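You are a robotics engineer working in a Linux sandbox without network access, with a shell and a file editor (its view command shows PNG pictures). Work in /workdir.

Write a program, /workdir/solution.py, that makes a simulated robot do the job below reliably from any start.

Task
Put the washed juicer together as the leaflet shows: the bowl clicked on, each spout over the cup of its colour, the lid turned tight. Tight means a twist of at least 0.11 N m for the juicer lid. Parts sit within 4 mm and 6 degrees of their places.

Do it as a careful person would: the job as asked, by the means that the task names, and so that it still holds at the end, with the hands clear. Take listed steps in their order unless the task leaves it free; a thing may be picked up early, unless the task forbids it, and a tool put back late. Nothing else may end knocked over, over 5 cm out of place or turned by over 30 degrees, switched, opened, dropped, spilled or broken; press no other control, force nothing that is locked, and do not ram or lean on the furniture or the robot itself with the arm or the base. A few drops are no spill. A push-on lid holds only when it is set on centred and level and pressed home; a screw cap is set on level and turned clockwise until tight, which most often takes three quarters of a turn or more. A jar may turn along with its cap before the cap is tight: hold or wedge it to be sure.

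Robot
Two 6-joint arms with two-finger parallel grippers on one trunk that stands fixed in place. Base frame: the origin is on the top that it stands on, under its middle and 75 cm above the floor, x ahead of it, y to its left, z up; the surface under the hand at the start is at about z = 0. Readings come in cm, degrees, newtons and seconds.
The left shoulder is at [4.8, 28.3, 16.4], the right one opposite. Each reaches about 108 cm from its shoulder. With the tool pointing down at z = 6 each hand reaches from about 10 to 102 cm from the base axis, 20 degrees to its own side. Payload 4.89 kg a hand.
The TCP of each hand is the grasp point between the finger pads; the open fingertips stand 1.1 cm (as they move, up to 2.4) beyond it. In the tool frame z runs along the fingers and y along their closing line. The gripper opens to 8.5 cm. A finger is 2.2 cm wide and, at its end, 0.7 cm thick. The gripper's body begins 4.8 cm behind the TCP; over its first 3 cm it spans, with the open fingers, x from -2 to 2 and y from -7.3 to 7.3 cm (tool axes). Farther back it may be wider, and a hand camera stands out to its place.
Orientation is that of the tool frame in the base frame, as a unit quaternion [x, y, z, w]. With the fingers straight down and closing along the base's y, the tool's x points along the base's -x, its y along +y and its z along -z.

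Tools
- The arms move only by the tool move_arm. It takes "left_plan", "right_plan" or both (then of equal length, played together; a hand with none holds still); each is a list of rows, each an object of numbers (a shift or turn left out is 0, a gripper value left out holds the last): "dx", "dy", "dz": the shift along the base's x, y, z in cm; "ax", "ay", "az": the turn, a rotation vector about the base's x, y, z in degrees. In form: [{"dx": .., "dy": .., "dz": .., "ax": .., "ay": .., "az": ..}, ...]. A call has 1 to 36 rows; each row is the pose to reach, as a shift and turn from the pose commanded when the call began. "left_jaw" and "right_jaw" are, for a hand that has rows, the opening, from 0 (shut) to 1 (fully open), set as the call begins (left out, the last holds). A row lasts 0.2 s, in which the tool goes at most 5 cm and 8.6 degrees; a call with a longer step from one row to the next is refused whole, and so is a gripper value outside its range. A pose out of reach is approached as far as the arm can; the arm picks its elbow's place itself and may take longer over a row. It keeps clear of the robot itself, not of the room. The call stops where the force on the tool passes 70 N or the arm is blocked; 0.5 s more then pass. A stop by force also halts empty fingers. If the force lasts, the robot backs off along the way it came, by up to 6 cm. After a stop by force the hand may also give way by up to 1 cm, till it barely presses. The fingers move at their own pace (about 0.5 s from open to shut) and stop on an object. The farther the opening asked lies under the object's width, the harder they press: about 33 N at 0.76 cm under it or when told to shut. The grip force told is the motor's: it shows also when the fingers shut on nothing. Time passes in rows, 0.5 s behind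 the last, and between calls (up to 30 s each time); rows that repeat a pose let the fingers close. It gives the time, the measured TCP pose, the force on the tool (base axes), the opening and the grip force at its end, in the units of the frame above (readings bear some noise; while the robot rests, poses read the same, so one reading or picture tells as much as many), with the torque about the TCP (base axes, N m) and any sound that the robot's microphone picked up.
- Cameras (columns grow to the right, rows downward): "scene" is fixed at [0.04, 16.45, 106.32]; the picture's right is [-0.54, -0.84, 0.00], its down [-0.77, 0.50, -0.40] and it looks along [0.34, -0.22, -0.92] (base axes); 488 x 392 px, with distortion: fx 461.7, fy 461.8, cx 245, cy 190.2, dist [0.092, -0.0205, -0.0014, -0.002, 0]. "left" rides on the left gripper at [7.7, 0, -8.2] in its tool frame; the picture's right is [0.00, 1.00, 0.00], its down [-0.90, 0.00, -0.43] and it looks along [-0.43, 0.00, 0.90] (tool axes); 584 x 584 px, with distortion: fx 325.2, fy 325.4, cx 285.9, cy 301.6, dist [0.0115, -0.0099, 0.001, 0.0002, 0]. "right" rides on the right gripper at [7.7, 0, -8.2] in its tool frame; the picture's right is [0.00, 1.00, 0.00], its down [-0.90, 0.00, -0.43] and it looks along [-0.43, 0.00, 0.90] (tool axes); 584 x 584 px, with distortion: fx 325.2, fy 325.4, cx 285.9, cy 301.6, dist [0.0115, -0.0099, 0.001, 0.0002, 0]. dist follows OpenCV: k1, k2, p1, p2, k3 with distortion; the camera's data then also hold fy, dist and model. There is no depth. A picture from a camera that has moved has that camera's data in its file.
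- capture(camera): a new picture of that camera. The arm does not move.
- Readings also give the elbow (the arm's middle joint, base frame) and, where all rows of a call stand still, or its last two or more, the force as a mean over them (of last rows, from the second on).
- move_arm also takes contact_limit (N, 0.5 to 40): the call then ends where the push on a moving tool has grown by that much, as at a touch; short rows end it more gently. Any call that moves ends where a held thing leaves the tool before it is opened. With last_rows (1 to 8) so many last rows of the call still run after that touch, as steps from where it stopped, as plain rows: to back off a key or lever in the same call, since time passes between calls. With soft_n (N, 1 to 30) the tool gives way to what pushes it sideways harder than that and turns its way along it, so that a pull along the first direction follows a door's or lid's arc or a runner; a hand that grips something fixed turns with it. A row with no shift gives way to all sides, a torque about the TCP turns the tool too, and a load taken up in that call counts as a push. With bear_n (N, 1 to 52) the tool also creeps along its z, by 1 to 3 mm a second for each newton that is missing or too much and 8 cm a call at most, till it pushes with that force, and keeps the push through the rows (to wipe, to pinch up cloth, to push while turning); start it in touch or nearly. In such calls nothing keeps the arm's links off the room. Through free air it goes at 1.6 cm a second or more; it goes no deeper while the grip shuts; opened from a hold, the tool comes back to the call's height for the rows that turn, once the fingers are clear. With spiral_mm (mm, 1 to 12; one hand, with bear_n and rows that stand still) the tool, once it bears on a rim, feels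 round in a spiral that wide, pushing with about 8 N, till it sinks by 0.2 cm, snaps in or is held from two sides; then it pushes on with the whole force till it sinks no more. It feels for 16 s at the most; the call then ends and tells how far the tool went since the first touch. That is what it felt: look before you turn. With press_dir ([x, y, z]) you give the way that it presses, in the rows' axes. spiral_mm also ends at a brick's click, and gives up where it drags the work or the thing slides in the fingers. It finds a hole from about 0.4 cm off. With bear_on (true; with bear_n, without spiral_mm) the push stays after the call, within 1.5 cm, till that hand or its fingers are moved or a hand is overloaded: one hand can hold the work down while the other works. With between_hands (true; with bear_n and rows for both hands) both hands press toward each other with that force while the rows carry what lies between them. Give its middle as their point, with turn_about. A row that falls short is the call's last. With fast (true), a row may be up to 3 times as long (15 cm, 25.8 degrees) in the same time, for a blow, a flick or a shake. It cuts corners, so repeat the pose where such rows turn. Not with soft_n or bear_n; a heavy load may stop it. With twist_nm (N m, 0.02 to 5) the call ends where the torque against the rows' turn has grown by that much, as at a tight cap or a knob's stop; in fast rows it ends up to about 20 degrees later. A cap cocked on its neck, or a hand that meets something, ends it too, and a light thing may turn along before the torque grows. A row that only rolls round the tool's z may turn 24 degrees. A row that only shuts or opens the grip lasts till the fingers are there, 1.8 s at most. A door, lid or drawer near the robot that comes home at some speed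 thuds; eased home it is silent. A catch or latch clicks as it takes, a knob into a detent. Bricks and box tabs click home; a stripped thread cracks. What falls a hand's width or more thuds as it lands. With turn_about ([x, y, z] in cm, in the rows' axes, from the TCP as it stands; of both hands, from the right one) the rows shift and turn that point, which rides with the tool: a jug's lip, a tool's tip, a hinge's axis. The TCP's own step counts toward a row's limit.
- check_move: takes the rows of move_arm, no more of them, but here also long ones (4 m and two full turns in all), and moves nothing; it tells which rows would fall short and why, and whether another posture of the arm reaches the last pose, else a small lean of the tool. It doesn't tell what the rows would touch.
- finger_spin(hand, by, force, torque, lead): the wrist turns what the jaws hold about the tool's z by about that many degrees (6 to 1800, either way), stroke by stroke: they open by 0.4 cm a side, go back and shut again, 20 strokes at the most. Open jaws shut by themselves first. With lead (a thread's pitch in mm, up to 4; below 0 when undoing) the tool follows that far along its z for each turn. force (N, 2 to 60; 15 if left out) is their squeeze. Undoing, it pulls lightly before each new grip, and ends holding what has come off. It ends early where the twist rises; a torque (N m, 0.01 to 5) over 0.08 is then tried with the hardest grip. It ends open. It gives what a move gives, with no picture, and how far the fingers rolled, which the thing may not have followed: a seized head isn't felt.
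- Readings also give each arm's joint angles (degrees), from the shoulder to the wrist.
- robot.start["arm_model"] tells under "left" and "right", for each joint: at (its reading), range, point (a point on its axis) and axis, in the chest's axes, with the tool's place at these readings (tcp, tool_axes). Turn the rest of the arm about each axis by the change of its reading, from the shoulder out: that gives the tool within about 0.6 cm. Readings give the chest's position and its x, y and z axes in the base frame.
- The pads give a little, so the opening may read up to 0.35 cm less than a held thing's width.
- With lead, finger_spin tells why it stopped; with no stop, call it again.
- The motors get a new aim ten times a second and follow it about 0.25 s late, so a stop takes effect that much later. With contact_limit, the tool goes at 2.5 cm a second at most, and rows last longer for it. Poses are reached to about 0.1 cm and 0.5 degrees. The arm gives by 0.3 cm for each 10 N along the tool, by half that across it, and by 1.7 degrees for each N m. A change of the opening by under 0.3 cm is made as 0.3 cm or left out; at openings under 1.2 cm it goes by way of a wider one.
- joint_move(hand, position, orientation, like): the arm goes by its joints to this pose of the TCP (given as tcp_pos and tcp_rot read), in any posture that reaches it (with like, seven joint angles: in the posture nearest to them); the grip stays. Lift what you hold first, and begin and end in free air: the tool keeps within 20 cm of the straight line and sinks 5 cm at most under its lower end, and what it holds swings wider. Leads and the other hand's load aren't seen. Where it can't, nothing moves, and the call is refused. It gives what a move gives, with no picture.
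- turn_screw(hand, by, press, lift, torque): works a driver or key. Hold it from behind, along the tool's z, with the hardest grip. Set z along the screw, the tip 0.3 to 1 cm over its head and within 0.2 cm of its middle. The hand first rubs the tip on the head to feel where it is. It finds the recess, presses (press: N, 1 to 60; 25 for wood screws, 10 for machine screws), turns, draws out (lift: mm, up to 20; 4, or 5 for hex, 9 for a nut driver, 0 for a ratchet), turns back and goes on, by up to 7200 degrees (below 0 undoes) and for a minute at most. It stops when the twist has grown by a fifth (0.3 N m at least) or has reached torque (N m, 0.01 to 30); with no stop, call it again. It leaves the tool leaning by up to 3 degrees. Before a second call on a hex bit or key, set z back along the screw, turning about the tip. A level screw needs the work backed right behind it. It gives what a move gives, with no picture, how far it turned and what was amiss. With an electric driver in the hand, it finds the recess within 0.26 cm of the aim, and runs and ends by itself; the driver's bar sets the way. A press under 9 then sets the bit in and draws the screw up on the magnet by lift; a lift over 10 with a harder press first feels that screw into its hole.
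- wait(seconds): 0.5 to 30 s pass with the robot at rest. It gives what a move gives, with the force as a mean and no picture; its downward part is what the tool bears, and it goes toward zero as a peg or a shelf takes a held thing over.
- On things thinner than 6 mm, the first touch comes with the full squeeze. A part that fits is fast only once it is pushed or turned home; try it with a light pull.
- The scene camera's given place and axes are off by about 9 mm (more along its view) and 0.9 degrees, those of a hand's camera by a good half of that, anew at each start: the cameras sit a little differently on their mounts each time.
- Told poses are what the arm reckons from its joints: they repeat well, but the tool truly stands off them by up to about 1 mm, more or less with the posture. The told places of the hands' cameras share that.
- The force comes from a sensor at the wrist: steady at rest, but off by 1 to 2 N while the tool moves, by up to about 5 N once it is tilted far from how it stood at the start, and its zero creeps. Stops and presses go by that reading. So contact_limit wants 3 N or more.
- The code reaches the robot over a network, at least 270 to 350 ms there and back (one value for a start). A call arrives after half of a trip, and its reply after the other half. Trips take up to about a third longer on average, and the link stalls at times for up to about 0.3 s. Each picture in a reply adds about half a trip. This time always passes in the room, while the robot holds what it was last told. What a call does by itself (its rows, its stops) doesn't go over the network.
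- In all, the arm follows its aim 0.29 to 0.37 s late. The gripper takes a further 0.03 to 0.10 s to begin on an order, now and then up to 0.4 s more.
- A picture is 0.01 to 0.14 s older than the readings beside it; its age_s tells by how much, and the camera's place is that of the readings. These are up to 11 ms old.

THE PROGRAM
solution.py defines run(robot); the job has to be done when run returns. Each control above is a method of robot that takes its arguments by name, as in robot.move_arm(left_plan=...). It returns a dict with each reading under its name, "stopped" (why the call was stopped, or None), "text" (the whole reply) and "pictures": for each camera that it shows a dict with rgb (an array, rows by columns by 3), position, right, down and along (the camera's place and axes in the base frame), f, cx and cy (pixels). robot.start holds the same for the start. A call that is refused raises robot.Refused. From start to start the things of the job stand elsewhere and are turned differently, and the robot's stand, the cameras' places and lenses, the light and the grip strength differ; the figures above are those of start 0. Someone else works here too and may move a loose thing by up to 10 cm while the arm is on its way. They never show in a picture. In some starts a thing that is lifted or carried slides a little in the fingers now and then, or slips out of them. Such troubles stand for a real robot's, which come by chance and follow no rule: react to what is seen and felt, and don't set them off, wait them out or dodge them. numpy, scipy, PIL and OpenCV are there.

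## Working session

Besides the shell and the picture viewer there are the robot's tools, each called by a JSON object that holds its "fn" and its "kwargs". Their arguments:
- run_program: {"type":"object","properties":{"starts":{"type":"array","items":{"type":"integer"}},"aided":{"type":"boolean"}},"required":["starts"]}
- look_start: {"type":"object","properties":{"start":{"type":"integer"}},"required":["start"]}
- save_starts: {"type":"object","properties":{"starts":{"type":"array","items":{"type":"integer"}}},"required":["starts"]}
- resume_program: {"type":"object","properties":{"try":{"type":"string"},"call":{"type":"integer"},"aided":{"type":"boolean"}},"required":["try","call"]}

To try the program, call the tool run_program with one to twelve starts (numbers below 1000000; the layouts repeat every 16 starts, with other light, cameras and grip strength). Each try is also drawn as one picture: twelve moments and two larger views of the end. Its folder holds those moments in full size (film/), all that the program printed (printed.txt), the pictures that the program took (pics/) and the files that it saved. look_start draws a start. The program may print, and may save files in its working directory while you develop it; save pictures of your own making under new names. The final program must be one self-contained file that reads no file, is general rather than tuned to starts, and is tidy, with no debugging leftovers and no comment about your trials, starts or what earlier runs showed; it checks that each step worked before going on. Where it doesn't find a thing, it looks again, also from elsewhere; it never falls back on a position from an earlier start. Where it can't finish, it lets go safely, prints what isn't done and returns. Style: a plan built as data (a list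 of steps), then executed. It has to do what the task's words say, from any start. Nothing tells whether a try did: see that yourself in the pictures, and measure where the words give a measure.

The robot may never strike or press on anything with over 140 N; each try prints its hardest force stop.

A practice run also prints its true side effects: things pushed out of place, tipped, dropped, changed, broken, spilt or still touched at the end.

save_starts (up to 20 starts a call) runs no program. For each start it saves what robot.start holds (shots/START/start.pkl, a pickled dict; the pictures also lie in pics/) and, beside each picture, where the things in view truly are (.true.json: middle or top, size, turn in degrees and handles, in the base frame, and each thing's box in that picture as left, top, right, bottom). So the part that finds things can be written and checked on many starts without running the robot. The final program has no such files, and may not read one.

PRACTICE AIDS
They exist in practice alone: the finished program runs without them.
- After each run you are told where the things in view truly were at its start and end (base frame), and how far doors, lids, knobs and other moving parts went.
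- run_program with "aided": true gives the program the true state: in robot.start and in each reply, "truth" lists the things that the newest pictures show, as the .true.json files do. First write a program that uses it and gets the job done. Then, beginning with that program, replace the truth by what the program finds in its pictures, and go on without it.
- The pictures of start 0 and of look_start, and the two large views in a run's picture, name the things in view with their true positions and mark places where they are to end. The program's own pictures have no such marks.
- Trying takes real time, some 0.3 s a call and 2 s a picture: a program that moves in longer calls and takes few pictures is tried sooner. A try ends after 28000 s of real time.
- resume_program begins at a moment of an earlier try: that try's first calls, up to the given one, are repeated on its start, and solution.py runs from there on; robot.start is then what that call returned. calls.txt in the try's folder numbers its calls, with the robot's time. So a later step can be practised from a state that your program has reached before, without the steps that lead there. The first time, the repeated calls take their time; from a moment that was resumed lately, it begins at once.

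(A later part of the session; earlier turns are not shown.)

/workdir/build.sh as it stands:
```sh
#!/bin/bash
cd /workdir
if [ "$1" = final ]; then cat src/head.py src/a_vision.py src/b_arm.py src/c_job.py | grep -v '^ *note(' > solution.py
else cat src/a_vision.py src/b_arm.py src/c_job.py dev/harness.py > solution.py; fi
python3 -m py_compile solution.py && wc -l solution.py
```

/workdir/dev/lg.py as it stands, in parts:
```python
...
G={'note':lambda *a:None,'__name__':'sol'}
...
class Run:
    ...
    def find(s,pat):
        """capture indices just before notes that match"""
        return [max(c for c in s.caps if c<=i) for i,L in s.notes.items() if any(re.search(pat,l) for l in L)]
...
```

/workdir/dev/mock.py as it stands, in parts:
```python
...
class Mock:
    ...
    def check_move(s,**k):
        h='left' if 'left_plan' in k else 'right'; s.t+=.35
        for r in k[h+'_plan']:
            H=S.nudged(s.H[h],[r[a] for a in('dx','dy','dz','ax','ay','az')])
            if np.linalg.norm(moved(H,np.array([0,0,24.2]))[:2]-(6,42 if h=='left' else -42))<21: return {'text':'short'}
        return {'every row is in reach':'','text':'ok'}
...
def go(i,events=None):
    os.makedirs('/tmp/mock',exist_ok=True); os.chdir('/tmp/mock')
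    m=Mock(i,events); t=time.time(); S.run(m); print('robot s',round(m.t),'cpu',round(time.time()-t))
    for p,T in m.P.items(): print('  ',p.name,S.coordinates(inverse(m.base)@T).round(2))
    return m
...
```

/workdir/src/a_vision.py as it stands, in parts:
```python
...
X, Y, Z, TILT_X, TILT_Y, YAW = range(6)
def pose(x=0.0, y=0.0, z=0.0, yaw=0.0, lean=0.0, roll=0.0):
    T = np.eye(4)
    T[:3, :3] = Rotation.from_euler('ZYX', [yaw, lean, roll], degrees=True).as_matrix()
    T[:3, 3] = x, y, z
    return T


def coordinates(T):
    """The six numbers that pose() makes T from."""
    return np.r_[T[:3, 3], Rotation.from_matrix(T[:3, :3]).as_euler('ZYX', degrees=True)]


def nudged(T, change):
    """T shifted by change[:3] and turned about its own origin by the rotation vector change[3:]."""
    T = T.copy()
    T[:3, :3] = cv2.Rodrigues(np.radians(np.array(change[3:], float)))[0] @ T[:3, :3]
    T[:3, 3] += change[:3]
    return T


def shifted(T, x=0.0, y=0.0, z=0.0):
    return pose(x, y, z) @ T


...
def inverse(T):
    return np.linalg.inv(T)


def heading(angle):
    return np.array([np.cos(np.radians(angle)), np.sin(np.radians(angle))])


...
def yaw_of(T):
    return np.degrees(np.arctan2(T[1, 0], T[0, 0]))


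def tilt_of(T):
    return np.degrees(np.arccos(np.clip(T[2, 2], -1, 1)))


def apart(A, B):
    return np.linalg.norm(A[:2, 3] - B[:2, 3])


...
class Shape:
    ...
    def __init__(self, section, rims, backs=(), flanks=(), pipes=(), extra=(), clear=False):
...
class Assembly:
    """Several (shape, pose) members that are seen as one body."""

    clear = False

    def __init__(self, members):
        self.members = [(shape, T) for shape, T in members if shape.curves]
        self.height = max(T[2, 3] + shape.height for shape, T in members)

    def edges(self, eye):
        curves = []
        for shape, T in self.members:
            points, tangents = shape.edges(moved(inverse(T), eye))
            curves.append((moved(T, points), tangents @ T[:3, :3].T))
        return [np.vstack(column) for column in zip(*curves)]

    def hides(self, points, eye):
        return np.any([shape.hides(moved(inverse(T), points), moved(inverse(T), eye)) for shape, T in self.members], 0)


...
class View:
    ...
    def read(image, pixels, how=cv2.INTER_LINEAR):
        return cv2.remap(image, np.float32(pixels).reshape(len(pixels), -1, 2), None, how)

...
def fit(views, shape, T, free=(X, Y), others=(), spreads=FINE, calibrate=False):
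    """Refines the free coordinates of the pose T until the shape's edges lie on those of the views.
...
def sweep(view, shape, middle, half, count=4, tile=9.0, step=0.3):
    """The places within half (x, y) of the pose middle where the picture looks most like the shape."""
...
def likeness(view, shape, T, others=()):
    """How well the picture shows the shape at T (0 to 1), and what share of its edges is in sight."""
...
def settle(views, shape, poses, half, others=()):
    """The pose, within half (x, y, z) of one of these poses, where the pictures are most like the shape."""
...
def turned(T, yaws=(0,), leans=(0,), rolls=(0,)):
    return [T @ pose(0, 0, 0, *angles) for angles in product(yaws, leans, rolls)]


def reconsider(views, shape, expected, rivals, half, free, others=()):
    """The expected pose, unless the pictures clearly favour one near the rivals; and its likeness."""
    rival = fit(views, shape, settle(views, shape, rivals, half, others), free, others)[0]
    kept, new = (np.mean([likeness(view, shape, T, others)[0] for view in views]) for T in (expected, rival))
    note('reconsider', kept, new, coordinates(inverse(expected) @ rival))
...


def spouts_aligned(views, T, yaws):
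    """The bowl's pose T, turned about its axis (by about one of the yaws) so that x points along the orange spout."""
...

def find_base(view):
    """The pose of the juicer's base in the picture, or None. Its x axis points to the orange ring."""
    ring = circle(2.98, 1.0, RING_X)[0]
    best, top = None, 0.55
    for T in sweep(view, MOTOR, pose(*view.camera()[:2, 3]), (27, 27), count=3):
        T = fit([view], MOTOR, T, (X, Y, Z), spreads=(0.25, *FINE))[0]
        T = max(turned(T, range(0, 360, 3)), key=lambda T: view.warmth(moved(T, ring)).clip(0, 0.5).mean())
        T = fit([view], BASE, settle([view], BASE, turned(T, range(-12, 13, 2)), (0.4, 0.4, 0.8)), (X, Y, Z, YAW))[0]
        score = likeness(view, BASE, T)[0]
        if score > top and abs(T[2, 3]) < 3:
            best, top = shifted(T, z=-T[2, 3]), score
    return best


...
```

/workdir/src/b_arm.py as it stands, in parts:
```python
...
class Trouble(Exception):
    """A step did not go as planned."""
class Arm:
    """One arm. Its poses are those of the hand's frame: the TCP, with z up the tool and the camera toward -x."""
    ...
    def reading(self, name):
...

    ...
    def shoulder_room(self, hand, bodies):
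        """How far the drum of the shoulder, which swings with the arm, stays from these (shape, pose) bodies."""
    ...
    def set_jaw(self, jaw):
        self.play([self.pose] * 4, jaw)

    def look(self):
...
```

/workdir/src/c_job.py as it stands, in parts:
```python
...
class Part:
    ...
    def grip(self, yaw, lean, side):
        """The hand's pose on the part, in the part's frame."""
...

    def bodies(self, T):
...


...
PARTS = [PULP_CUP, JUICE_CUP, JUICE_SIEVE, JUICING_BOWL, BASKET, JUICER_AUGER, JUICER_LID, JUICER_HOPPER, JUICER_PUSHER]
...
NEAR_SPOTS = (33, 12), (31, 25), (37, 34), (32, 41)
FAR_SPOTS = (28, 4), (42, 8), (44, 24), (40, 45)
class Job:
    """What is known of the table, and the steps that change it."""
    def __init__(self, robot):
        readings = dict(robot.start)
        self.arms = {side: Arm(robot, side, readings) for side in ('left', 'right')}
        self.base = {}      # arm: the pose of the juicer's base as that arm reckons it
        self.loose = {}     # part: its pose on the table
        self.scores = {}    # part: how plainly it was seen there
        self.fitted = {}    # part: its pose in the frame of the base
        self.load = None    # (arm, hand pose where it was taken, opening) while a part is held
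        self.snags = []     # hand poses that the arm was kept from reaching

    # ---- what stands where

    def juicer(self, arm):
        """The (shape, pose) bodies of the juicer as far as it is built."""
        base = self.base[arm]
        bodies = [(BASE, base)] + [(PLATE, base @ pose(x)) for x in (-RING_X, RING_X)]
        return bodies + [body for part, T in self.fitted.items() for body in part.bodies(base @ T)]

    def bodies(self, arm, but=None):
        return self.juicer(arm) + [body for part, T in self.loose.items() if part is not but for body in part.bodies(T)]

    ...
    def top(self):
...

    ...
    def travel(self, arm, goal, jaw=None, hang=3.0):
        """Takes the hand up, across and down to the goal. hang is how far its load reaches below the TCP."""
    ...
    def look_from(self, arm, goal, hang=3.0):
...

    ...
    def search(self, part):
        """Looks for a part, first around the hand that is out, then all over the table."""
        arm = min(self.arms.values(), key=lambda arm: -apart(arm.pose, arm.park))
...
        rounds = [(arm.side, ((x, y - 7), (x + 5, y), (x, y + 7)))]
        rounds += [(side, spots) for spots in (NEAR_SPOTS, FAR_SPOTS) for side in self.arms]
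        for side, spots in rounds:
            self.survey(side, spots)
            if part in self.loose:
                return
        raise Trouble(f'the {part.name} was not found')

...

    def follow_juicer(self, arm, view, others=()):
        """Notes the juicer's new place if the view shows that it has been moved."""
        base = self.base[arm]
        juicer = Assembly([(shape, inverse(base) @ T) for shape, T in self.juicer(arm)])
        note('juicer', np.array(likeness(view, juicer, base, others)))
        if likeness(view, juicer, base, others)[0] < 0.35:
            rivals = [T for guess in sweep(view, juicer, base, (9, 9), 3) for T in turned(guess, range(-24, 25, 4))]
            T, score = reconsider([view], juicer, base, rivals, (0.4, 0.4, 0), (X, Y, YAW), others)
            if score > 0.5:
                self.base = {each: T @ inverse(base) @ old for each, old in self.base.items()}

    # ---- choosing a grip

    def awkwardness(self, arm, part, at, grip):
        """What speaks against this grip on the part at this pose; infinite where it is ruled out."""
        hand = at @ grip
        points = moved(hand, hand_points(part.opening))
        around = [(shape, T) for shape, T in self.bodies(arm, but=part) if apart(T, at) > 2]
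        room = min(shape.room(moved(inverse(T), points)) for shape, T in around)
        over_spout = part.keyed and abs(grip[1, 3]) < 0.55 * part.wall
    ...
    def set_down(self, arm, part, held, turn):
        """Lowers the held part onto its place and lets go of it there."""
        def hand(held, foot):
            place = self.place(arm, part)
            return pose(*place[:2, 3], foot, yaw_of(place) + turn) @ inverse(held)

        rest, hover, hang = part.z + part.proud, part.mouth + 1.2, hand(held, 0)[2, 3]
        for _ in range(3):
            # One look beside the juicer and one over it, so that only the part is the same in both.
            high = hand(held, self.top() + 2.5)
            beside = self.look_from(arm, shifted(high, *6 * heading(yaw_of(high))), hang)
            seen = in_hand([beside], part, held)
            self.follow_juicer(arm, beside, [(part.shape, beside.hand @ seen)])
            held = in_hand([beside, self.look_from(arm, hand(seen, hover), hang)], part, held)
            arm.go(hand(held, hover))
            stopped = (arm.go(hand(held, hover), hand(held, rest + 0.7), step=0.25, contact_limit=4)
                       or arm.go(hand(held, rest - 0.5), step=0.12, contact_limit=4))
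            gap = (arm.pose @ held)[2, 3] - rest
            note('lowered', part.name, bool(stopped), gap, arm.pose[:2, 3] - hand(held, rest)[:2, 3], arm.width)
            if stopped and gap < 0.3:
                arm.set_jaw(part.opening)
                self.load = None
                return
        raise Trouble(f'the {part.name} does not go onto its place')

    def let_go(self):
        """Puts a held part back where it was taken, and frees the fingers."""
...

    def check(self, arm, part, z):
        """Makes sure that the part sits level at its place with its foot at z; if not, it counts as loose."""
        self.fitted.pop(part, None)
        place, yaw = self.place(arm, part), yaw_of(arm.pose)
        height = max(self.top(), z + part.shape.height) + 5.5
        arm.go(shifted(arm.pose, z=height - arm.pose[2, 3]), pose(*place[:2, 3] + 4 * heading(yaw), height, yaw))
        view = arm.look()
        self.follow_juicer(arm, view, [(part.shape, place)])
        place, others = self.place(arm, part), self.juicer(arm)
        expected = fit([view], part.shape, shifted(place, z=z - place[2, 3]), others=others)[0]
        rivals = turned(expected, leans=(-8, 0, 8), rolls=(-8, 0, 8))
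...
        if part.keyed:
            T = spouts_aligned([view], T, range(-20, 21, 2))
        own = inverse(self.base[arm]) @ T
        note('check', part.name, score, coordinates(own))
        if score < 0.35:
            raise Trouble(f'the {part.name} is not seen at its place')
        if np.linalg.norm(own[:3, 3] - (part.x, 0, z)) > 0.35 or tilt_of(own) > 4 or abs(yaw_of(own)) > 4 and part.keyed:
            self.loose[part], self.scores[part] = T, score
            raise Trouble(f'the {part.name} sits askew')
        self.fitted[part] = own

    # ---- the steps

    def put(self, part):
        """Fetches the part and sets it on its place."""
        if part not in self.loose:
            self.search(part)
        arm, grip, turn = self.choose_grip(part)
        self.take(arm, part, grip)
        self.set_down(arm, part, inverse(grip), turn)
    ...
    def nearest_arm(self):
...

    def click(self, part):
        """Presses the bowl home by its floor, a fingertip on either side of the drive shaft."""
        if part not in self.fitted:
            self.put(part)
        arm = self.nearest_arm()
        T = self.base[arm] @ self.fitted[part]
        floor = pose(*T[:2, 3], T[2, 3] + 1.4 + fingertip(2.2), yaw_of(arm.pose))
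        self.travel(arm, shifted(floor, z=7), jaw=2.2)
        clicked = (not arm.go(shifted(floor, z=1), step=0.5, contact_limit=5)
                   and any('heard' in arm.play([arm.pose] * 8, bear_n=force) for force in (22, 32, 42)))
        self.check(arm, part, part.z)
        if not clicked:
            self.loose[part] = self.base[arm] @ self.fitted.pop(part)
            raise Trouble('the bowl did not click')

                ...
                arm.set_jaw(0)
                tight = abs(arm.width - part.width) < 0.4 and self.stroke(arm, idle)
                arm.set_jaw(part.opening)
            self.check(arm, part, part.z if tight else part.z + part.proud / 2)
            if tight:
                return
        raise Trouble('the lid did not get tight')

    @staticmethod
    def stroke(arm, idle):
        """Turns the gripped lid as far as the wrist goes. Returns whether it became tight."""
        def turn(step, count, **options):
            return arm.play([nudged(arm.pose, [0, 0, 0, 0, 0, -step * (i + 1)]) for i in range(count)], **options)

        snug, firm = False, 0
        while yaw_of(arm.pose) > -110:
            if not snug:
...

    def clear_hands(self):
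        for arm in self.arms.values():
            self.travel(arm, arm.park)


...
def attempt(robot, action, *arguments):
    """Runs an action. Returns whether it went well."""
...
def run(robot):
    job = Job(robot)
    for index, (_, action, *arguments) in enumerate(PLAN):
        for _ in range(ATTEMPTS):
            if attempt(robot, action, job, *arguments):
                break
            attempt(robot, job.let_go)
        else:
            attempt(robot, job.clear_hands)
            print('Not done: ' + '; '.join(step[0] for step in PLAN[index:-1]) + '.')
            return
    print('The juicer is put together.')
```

```bash
cd /workdir && python3 - <<'E'
def sub(path, pairs):
    s=open(path).read()
    for a,b in pairs:
        assert s.count(a)==1,(path,a,s.count(a))
        s=s.replace(a,b)
    open(path,'w').write(s)
def between(path,a,b,new):
    s=open(path).read(); i=s.index(a); j=s.index(b,i); open(path,'w').write(s[:i]+new+s[j:])
J='src/c_job.py'
between(J,'    def follow_juicer','    # ---- choosing a grip','''    def follow_juicer(self):
        """Looks whether the juicer has been moved, and if so notes its new place."""
        arm = self.nearest_arm()
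        base = self.base[arm]
        view = self.look_from(arm, pose(base[0, 3] + 3, base[1, 3], self.top() + 16))
        moved_to = relocate(view, Assembly(self.juicer(arm), base), base)
        self.base = {each: moved_to @ inverse(base) @ old for each, old in self.base.items()}

''')
sub(J,[
("""            self.follow_juicer(arm, beside, [(part.shape, beside.hand @ seen)])
""","""            base = self.base[arm]
            score, share = likeness(beside, Assembly(self.juicer(arm), base), base, [(part.shape, beside.hand @ seen)])
            note('juicer', score, share)
            if score < 0.3 < share:
                raise Trouble('the juicer is not where it was')
"""),
("""        self.follow_juicer(arm, view, [(part.shape, place)])
        place, others = self.place(arm, part), self.juicer(arm)
""",""),
("""        place, yaw = self.place(arm, part), yaw_of(arm.pose)
""","""        place, others, yaw = self.place(arm, part), self.juicer(arm), yaw_of(arm.pose)
"""),
("""        self.snags = []     # hand poses that the arm was kept from reaching
""","""        self.snags = []     # hand poses that the arm was kept from reaching
        self.mishap = None  # (arm, hand pose) at the latest trouble
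"""),
("""        \"\"\"Looks for a part, first around the hand that is out, then all over the table.\"\"\"
        arm = min(self.arms.values(), key=lambda arm: -apart(arm.pose, arm.park))
        x, y = np.clip(arm.pose[0, 3] + 3, 31, 46), min(arm.pose[1, 3] * arm.sign, 33)
        rounds = [(arm.side, ((x, y - 7), (x + 5, y), (x, y + 7)))]
        rounds += [(side, spots) for spots in (NEAR_SPOTS, FAR_SPOTS) for side in self.arms]
""","""        \"\"\"Looks for a part, first where the latest trouble came up, then all over the table.\"\"\"
        rounds = [(side, spots) for spots in (NEAR_SPOTS, FAR_SPOTS) for side in self.arms]
        if self.mishap:
            arm, hand = self.mishap
            x, y = np.clip(hand[0, 3] + 3, 31, 46), min(hand[1, 3] * arm.sign, 33)
            rounds.insert(0, (arm.side, ((x, y - 7), (x + 5, y), (x, y + 7))))
"""),
("""    def clear_hands(self):
""","""    def recover(self):
        \"\"\"After trouble: empties the hands and has a new look at the juicer.\"\"\"
        arm = max(self.arms.values(), key=lambda arm: apart(arm.pose, arm.park))
        self.mishap = arm, arm.pose
        self.let_go()
        if len(self.base) == len(self.arms):
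            self.follow_juicer()

    def clear_hands(self):
"""),
("attempt(robot, job.let_go)","attempt(robot, job.recover)"),
])
sub('src/a_vision.py',[
('''    """Several (shape, pose) members that are seen as one body."""''','''    """Several (shape, pose) members that are seen as one body, with its origin at the given pose."""'''),
('''    def __init__(self, members):
        self.members = [(shape, T) for shape, T in members if shape.curves]''','''    def __init__(self, members, origin):
        self.members = [(shape, inverse(origin) @ T) for shape, T in members if shape.curves]'''),
('''def find_base(view):''','''def relocate(view, shape, T):
    """The pose T of a standing shape, or a new one if the picture plainly shows it elsewhere."""
    def score(T):
        return np.prod(np.minimum(likeness(view, shape, T), (1, 0.6))) / 0.6

    if score(T) > 0.35:
        return T
    rivals = []
    for guess in sweep(view, shape, T, (9, 9), count=3):
        guess = settle([view], shape, turned(guess, range(-30, 31, 3)), (0.6, 0.6, 0))
        rivals.append(fit([view], shape, guess, (X, Y, YAW))[0])
    best = max(rivals, key=score, default=T)
    note('relocate', score(T), score(best), coordinates(inverse(T) @ best))
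    return best if score(best) > 0.6 else T


def find_base(view):'''),
])
E
./build.sh; cd dev; cat > t18.py <<'E'
from lg import *
import lg
N=[]
lg.G['note']=lambda *a:N.append(a)
rng=np.random.default_rng(0)
r=Run(sys.argv[1])
job=Job.__new__(Job); job.fitted={}; job.loose={}
for i in r.find('^check'):
    l=[l for j in range(i,i+2) for l in r.notes.get(j,[]) if l.startswith('check')][0]
    p=[p for p in PARTS if l.startswith('check '+p.name)][0]; v=r.view(i); job.fitted[p]=pose(p.x,0,p.z)
    true=r.base[v.side]; res=[]; job.base={'a':true}; A=Assembly(job.juicer('a'),true)
    for k in range(3):
        d=rng.uniform(-7,7,2); N.clear()
        t=time.time(); T=relocate(v,A,shifted(true,*d)@pose(yaw=rng.uniform(-15,15)))
        res.append((np.round(N[0][1:3],2) if N else '',coordinates(inverse(true)@T)[[0,1,3]].round(1)))
    print(p.name,np.round(likeness(v,A,true),2),res,round(time.time()-t,1))
E
(python3 t18.py 011_start12 > /tmp/a & python3 t18.py 011_start6 >/tmp/b; wait); cat /tmp/a /tmp/b | sed 's/array//g; s/  */ /g; s/[()]//g'
```

```text
1087 solution.py
pulp cup [0.93 1. ] [[0.06, 0.68], [ -0.3, -2.6, -15.8], [0.01, 0.7 ], [-0.2, 2.5, 14.1], [-0.18, 0.94], [ 0. , -0. , -0.6]] 0.2
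juice cup [0.92 0.53] [[-0.01, 0.67], [ 0.3, 2. , -11.7], [0.05, 0.8 ], [ 0.1, -0.3, 1.5], [-0.08, 0.82], [ 0. , -0. , -0.1]] 0.2
sieve [0.9 0.54] [[-0.04, 0.68], [ 0.2, 1.8, -10.4], [-0.04, 0.83], [ 0.1, -0. , 0. ], [0.18, 0.69], [ 0.3, -2.1, 12. ]] 0.4
bowl [0.8 0.9] [[-0.06, 0.81], [ 0.1, 0. , -0.2], [0.01, 0.81], [ 0.1, 0. , -0.2], [0.03, 0.81], [ 0.1, 0. , -0.2]] 0.8
bowl [0.78 0.89] [[-0.14, 0.8 ], [ 0.1, -0. , -0.4], [0.15, 0.8 ], [ 0.1, -0. , -0.4], [0.07, 0.8 ], [ 0.1, -0. , -0.4]] 0.7
bowl [0.8 0.86] [[-0.11, 0.8 ], [ 0. , -0. , -0.1], [-0. , 0.8], [ 0. , -0. , -0.1], [-0.09, 0.8 ], [ 0. , -0. , -0.1]] 0.7
strainer basket [0.8 0.89] [[-0.03, 0.81], [-0. , -0. , -0.3], [-0.04, 0.81], [-0. , -0. , -0.3], [-0.02, 0.81], [-0. , -0. , -0.3]] 1.0
auger [0.78 0.92] [[0.04, 0.8 ], [-0. , 0.1, 0.1], [-0. , 0.8], [-0. , 0.1, 0.1], [-0.09, 0.8 ], [-0. , 0.1, 0.1]] 1.3
lid [0.73 0.99] [[0.04, 0.75], [ 0. , -0.1, -0.5], [0.24, 0.75], [ 0. , -0.1, -0.5], [0.03, 0.75], [ 0. , -0.1, -0.5]] 1.7
lid [0.78 1. ] [[0.31, 0.79], [-0. , -0.1, 0.2], [-0.01, 0.79], [-0. , -0.1, 0.2], [-0.07, 0.79], [-0. , -0.1, 0.2]] 1.6
hopper [0.81 0.96] [[-0.02, 0.81], [ 0. , 0. , -0.2], [-0.08, 0.81], [ 0. , 0. , -0.2], [0.12, 0.81], [ 0. , 0. , -0.2]] 2.0
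pusher [0.76 0.98] [[-0. , 0.77], [ 0. , 0. , -0.1], [-0.03, 0.77], [ 0. , 0. , -0.1], [0.12, 0.77], [ 0. , 0. , -0.1]] 2.5
pulp cup [0.9 0.73] [[0.02, 0.73], [ -0.2, -2.3, -12.7], [-0.04, 0.82], [-0. , 1.1, 6.9], [-0.22, 0.92], [-0. , -0. , 0.5]] 0.2
juice cup [0.92 1. ] [[0.03, 0.69], [ 0.7, 3.4, -20.5], [-0.03, 0.84], [ 0.1, -0.2, 1.2], [0.08, 0.92], [ 0.1, -0.1, 0.2]] 0.3
sieve [0.89 1. ] [[0.12, 0.68], [ 0.5, 2.6, -15.8], [0.04, 0.92], [ 0.1, -0.1, 0.1], [-0.12, 0.51], [-2. , 1.1, 14.9]] 0.4
bowl [0.77 0.99] [[-0.07, 0.77], [-0. , -0. , 0.1], [0.06, 0.77], [-0., -0., 0.], [0.06, 0.77], [-0., -0., 0.]] 0.7
bowl [0.8 0.98] [[-0.1, 0.8], [ 0. , -0. , -0.1], [0.08, 0.8 ], [ 0. , -0. , -0.1], [0.09, 0.8 ], [ 0. , -0. , -0.1]] 0.7
strainer basket [0.83 0.87] [[-0.08, 0.84], [ 0. , -0. , -0.2], [-0.02, 0.84], [ 0. , -0. , -0.2], [-0.03, 0.84], [ 0. , -0. , -0.2]] 1.0
auger [0.79 0.96] [[-0.06, 0.8 ], [ 0. , -0. , -0.3], [-0.13, 0.8 ], [ 0. , -0. , -0.3], [-0.04, 0.8 ], [ 0. , -0. , -0.3]] 1.2
lid [0.78 0.98] [[-0. , 0.78], [-0. , 0. , -0.4], [-0.04, 0.78], [-0. , 0. , -0.4], [0.07, 0.78], [-0. , 0. , -0.3]] 1.7
lid [0.84 1. ] [[-0.02, 0.84], [-0. , 0. , -0.5], [0.13, 0.84], [-0. , 0. , -0.5], [0.01, 0.84], [-0. , 0. , -0.5]] 1.7
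hopper [0.78 1. ] ['', [ 0.2, -0.4, 8.6], [-0.02, 0.8 ], [-0.1, 0. , -0.5], [-0.08, 0.8 ], [-0.1, 0. , -0.5]] 2.0
pusher [0.79 1. ] [[-0.03, 0.79], [-0. , 0. , -0.3], [0.05, 0.79], [-0. , 0. , -0.3], [-0.01, 0.79], [-0. , 0. , -0.3]] 2.4
```

```bash
cd /workdir && python3 - <<'E'
def between(path,a,b,new):
    s=open(path).read(); i=s.index(a); j=s.index(b,i); open(path,'w').write(s[:i]+new+s[j:])
between('src/a_vision.py','    if score(T) > 0.35:','def find_base','''    if score(T) > 0.55:
        return T
    guesses = [guess for start in turned(T, range(-24, 25, 4)) for guess in sweep(view, shape, start, (9, 9), count=1)]
    best = max((fit([view], shape, guess, (X, Y, YAW))[0] for guess in guesses), key=score, default=T)
    note('relocate', score(T), score(best), coordinates(inverse(T) @ best))
    return best if score(best) > max(0.6, score(T) + 0.15) else T


''')
E
./build.sh; cd dev; (python3 t18.py 011_start12 > /tmp/a & python3 t18.py 011_start6 >/tmp/b; wait); cat /tmp/a /tmp/b | sed 's/array//g; s/  */ /g; s/[()]//g' | grep -e cup -e sieve -e pusher
cat > t19.py <<'E'
# shoulder room along all rows in the mock
import mock,sys,numpy as np,io,contextlib,re
S=mock.S
for i in map(int,sys.argv[1:]):
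    W={}
    old=mock.Mock.move_arm
    def mv(s,**k):
        h='left' if 'left_plan' in k else 'right'; arm=S.Arm.__new__(S.Arm); arm.sign=1 if h=='left' else -1; arm.column=np.array([6,42*arm.sign])
        for r in k[h+'_plan']:
            H=S.nudged(s.H[h],[r[a] for a in('dx','dy','dz','ax','ay','az')])
            for p,T in s.P.items():
                held=h in s.held and s.held[h][0] is p
                if held: T=H@s.held[h][1]
                if T[2,3]>24: continue
                room=arm.shoulder_room(H,p.bodies(T)); key=p.name[:6]+('*' if held else '')
                W[key]=min(W.get(key,9),room)
        return old(s,**k)
    mock.Mock.move_arm=mv
    f=io.StringIO()
    with contextlib.redirect_stdout(f): m=mock.go(i)
    mock.Mock.move_arm=old
    g=[re.sub(r'.*# grip (\w+).* (left|right) (\S+) ',lambda m:m[1][:4]+' '+m[3]+' ',l.strip()) for l in open('/tmp/mock/trace.txt') if '# grip' in l] if len(sys.argv)==2 else ''
    print(i,[l for l in f.getvalue().split('\n') if l[:1] not in ' '],{k:round(float(v),1) for k,v in W.items() if v<1.5},g,flush=True)
E
sed -i "s#os.makedirs('/tmp/mock',exist_ok=True); os.chdir('/tmp/mock')#d=os.environ.get('MD','/tmp/mock'); os.makedirs(d,exist_ok=True); os.chdir(d)#" mock.py
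(MD=/tmp/m1 python3 t19.py 0 2 4 5 9 11 13 15 > /tmp/a & MD=/tmp/m2 python3 t19.py 1 3 6 8 10 14 >/tmp/b; wait); cat /tmp/a /tmp/b | cut -c1-400
```

```text
1084 solution.py
pulp cup [0.93 1. ] [[0.06, 0.94], [ 0. , -0. , -0.6], [0.01, 0.94], [ 0. , -0. , -0.6], [-0.18, 0.94], [ 0. , -0. , -0.6]] 0.7
juice cup [0.92 0.53] [[-0.01, 0.82], [ 0. , -0. , -0.1], [0.05, 0.82], [ 0. , 0. , -0.1], [-0.08, 0.82], [ 0. , -0. , -0.1]] 0.6
sieve [0.9 0.54] [[-0.04, 0.83], [ 0.1, -0. , -0. ], [-0.04, 0.83], [ 0.1, -0. , -0. ], [0.18, 0.83], [ 0.1, -0. , 0. ]] 1.1
pusher [0.76 0.98] [[-0. , 0.77], [ 0. , 0. , -0.1], [-0.03, 0.77], [ 0. , 0. , -0.1], [0.12, 0.77], [ 0. , 0. , -0.1]] 5.0
pulp cup [0.9 0.73] [[0.02, 0.91], [0. , 0.2, 1.7], [-0.04, 0.92], [-0. , -0. , 0.5], [-0.22, 0.92], [-0. , -0. , 0.5]] 0.6
juice cup [0.92 1. ] [[0.03, 0.92], [ 0.1, -0.1, 0.2], [-0.03, 0.92], [ 0.1, -0.1, 0.2], [0.08, 0.92], [ 0.1, -0.1, 0.2]] 1.0
sieve [0.89 1. ] [[0.12, 0.92], [ 0.1, -0.1, 0.1], [0.04, 0.92], [ 0.1, -0.1, 0.1], [-0.12, 0.92], [ 0.1, -0.1, 0.1]] 1.2
pusher [0.79 1. ] [[-0.03, 0.79], [-0. , 0. , -0.3], [0.05, 0.79], [-0. , 0. , -0.3], [-0.01, 0.79], [-0. , 0. , -0.3]] 5.5
0 ['The juicer is put together.', 'robot s 427 cpu 29'] {} 
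2 ['The juicer is put together.', 'robot s 430 cpu 28'] {'strain': 0.9, 'pusher': 0.2, 'strain*': 1.0} 
4 ['The juicer is put together.', 'robot s 431 cpu 28'] {} 
5 ['The juicer is put together.', 'robot s 428 cpu 29'] {'strain': 0.4, 'pusher': 0.5} 
9 ['The juicer is put together.', 'robot s 431 cpu 28'] {'strain': 1.4} 
11 ['The juicer is put together.', 'robot s 428 cpu 29'] {} 
13 ['The juicer is put together.', 'robot s 425 cpu 26'] {} 
15 ['Trouble: the strainer basket was not found.', 'Trouble: the strainer basket was not found.', 'Trouble: the strainer basket was not found.', 'Trouble: the strainer basket was not found.', 'Trouble: the strainer basket was not found.', 'Not done: set the strainer basket in the bowl; set the auger on the shaft; set the lid on the bowl; turn the lid tight; set the hopper on the lid; set the pushe
1 ['The juicer is put together.', 'robot s 428 cpu 29'] {} 
3 ['The juicer is put together.', 'robot s 432 cpu 29'] {'hopper*': 1.4} 
6 ['The juicer is put together.', 'robot s 443 cpu 28'] {'strain': 0.4, 'pusher': 0.5} 
8 ['Trouble: the lid sits askew.', 'Trouble: the lid sits askew.', 'Trouble: the lid sits askew.', 'Trouble: the lid sits askew.', 'Trouble: the lid sits askew.', 'Not done: turn the lid tight; set the hopper on the lid; set the pusher in the chute.', 'robot s 488 cpu 45'] {} 
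10 ['The juicer is put together.', 'robot s 431 cpu 29'] {'pusher': 1.2} 
14 ['The juicer is put together.', 'robot s 432 cpu 27'] {} 
```

```bash
cd /workdir/dev && python3 mock.py 8 | tail -12; grep -n -A400 'grip lid' /tmp/mock/trace.txt | grep '#' | sed 's/  */ /g' | cut -c1-130 | head -40
```

```text
Trouble: the lid sits askew.
Not done: turn the lid tight; set the hopper on the lid; set the pusher in the chute.
robot s 488 cpu 52
   pulp cup [-9.83  0.22  0.7  74.34  0.    0.  ]
   juice cup [ 9.750e+00  1.000e-02  7.000e-01 -6.966e+01  0.000e+00  0.000e+00]
   sieve [ 9.78 -0.    5.8  59.34  0.    0.  ]
   bowl [-0.15 -0.07  8.   -0.    0.    0.  ]
   strainer basket [-1.000e-02  5.000e-02  9.400e+00  4.434e+01  0.000e+00  0.000e+00]
   auger [0.03 0.04 9.4  0.54 0.   0.  ]
   lid [-3.000e-02  8.000e-02  1.470e+01  4.054e+01  0.000e+00  0.000e+00]
   hopper [-37.75 -11.49   0.4   26.     0.     0.  ]
   pusher [-21.72 -17.36   0.4    3.     0.     0.  ]
236: # grip lid right 3.65 0 0 [0, 90] 2
239- # confirm lid 0.97 [ 43.1 -29.68 0.41 0. 0. 0. ] [-0.04 0.06]
243- # confirm lid 0.96 [ 43.1 -29.66 0.4 0. 0. 0. ] [0. 0.02]
245- # shut 4.5
249- # reconsider 0.93 0.93 [0. 0. 0. 0. 0. 0.]
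250- # juicer 0.86 0.82
253- # reconsider 0.93 0.93 [ 0. 0. 0. 0. -0. 0.]
257- # lowered lid True 0.01 [ 0. -0.] 4.5
261- # reconsider 0.94 0.94 [ 0.03 0. 0.01 -0. -0.3 0.04]
262- # check lid 0.94 [-0.06 0.04 15.05 0. 0. 0. ]
273- # reconsider 0.95 0.95 [ 0.02 -0.03 -0.16 -0. -0.04 -0.32]
274- # check lid 0.95 [-0.12 0.26 14.88 0. 0. 0. ]
282- # twist 0.2
284- # twist 0.2
286- # twist 0.2
288- # twist 0.2
290- # twist 0.5
294- # reconsider 0.94 0.94 [ 0.05 0.03 0.02 -0. -0.46 0.26]
295- # check lid 0.94 [-0.35 0.24 14.7 0. 0. 0. ]
296-## Trouble: the lid sits askew.
299- # relocate 0.49 0.48 [ 0.14 -0.12 0. 0.45 0. 0. ]
303: # grip lid left 0.19 0 0 [90, 90] 2
306- # confirm lid 0.93 [ 39.68 -5.89 14.61 -93.66 0. 0. ] [-0.08 -0.11]
310- # confirm lid 0.9 [ 39.67 -5.9 14.6 -93.66 0. 0. ] [-0.01 -0. ]
312- # shut 4.5
316- # reconsider 0.91 0.91 [-0. -0. 0. 0. 0. -0.]
317- # juicer 0.87 0.82
320- # reconsider 0.91 0.91 [-0. -0. 0. 0. 0. -0.]
324- # lowered lid True -0.44 [-0. -0.] 4.5
328- # reconsider 0.89 0.94 [-0.01 0.05 -0.44 0. 0.03 0.24]
329- # check lid 0.94 [-0.02 0.06 14.61 0. 0.03 0.24]
330-## Trouble: the lid sits askew.
333- # relocate 0.46 0.45 [-0.35 -0.27 0. -2.26 0. 0. ]
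336: # grip lid left 0.1 0 0 [90, 90] 2
339- # confirm lid 0.94 [ 3.947e+01 -6.170e+00 1.462e+01 -9.246e+01 3.000e-02 2.400e-01] [-0.01 0.03]
343- # confirm lid 0.9 [ 3.947e+01 -6.170e+00 1.461e+01 -9.246e+01 3.000e-02 2.400e-01] [-0.01 -0. ]
345- # shut 4.5
349- # reconsider 0.91 0.91 [-0. -0. 0. 0. 0. -0.]
350- # juicer 0.87 0.82
353- # reconsider 0.91 0.91 [ 0. 0. -0. 0. 0. -0.01]
```

```bash
cd /workdir && python3 - <<'E'
def sub(path, pairs):
    s=open(path).read()
    for a,b in pairs:
        assert s.count(a)==1,(path,a,s.count(a))
        s=s.replace(a,b)
    open(path,'w').write(s)
def between(path,a,b,new):
    s=open(path).read(); i=s.index(a); j=s.index(b,i); open(path,'w').write(s[:i]+new+s[j:])
J='src/c_job.py'
between(J,'    def check(','    # ---- the steps','''    def inspect(self, arm, part, z):
        """Looks at the part from above. Returns its pose, and whether it sits level at its place with its foot at z."""
        place, others, yaw = self.place(arm, part), self.juicer(arm, but=part), yaw_of(arm.pose)
        height = max(self.top(), z + part.shape.height) + 5.5
        arm.go(shifted(arm.pose, z=height - arm.pose[2, 3]), pose(*place[:2, 3] + 4 * heading(yaw), height, yaw))
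        view = arm.look()
        expected = fit([view], part.shape, shifted(place, z=z - place[2, 3]), others=others)[0]
        rivals = turned(expected, leans=(-8, 0, 8), rolls=(-8, 0, 8))
        T, score = reconsider([view], part.shape, expected, rivals, (1.2, 1.2, 1.2), (X, Y, Z, TILT_X, TILT_Y), others)
        if score < 0.35:
            raise Trouble(f'the {part.name} is not seen at its place')
        if part.keyed:
            T = spouts_aligned([view], T, range(-20, 21, 2))
        own = inverse(self.base[arm]) @ T
        note('check', part.name, score, coordinates(own))
        turn = abs(yaw_of(own)) if part.keyed else 0
        return T, np.linalg.norm(own[:3, 3] - (part.x, 0, z)) < 0.35 and max(tilt_of(own), turn) < 4

    def check(self, arm, part, z, fast=True):
        """Notes the part as fitted if it sits well with its foot at z and is fast; else as loose, to be set on anew."""
        self.fitted.pop(part, None)
        T, seated = self.inspect(arm, part, z)
        if not (seated and fast):
            self.loose[part], self.scores[part] = T, part.plain
            raise Trouble(f'the {part.name} is not home')
        self.fitted[part] = inverse(self.base[arm]) @ T

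''')
between(J,"        self.check(arm, part, part.z)\n        if not clicked","    @staticmethod",'''        self.check(arm, part, part.z, fast=clicked)

    def tighten(self, part):
        """Turns the lid clockwise, stroke by stroke, until it is tight."""
        arm = self.nearest_arm()
        for _ in range(4):
            hand = pose(*(self.base[arm] @ self.fitted[part])[:3, 3]) @ part.grip(115, 0, 0)
            self.travel(arm, shifted(hand, z=2.5), jaw=part.opening)
            if arm.go(hand, step=0.4, contact_limit=5):
                raise Trouble('the fingers met something on the way down to the lid')
            idle = arm.reading('torque')[2]
            arm.set_jaw(0)
            tight = abs(arm.width - part.width) < 0.4 and self.stroke(arm, idle)
            arm.set_jaw(part.opening)
            if tight and self.inspect(arm, part, part.z)[1]:
                self.fitted[part][2, 3] = part.z
                return
        raise Trouble('the lid did not get tight')

''')
sub(J,[
('''    def juicer(self, arm):
''','''    def juicer(self, arm, but=None):
'''),
('''        return bodies + [body for part, T in self.fitted.items() for body in part.bodies(base @ T)]''',
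'''        return bodies + [body for part, T in self.fitted.items() if part is not but for body in part.bodies(base @ T)]'''),
])
E
./build.sh; cd dev; (MD=/tmp/m1 python3 mock.py 0 | grep -v '^  ' & MD=/tmp/m2 python3 mock.py 5 | grep -v '^  '; wait); grep '# grip' /tmp/m2/trace.txt
```

```text
1085 solution.py
The juicer is put together.
robot s 427 cpu 28
The juicer is put together.
robot s 425 cpu 28
   # grip pulp cup right 7.26 0 0 [0, 180] 2
   # grip juice cup right 3.81 0 0 [0, 180] 2
   # grip sieve right 7.02 0 0 [0, 180] 2
   # grip bowl left 6.68 0 -1 [135, 135] 2
   # grip strainer basket right 5.98 0 1 [345, 180] 2
   # grip auger left 3.45 0 0 [0, 180] 2
   # grip lid right 3.95 0 0 [0, 180] 2
   # grip hopper left 7.93 10 -1 [15, 180] 2
   # grip pusher left 8.21 20 0 [345, 180] 3
```

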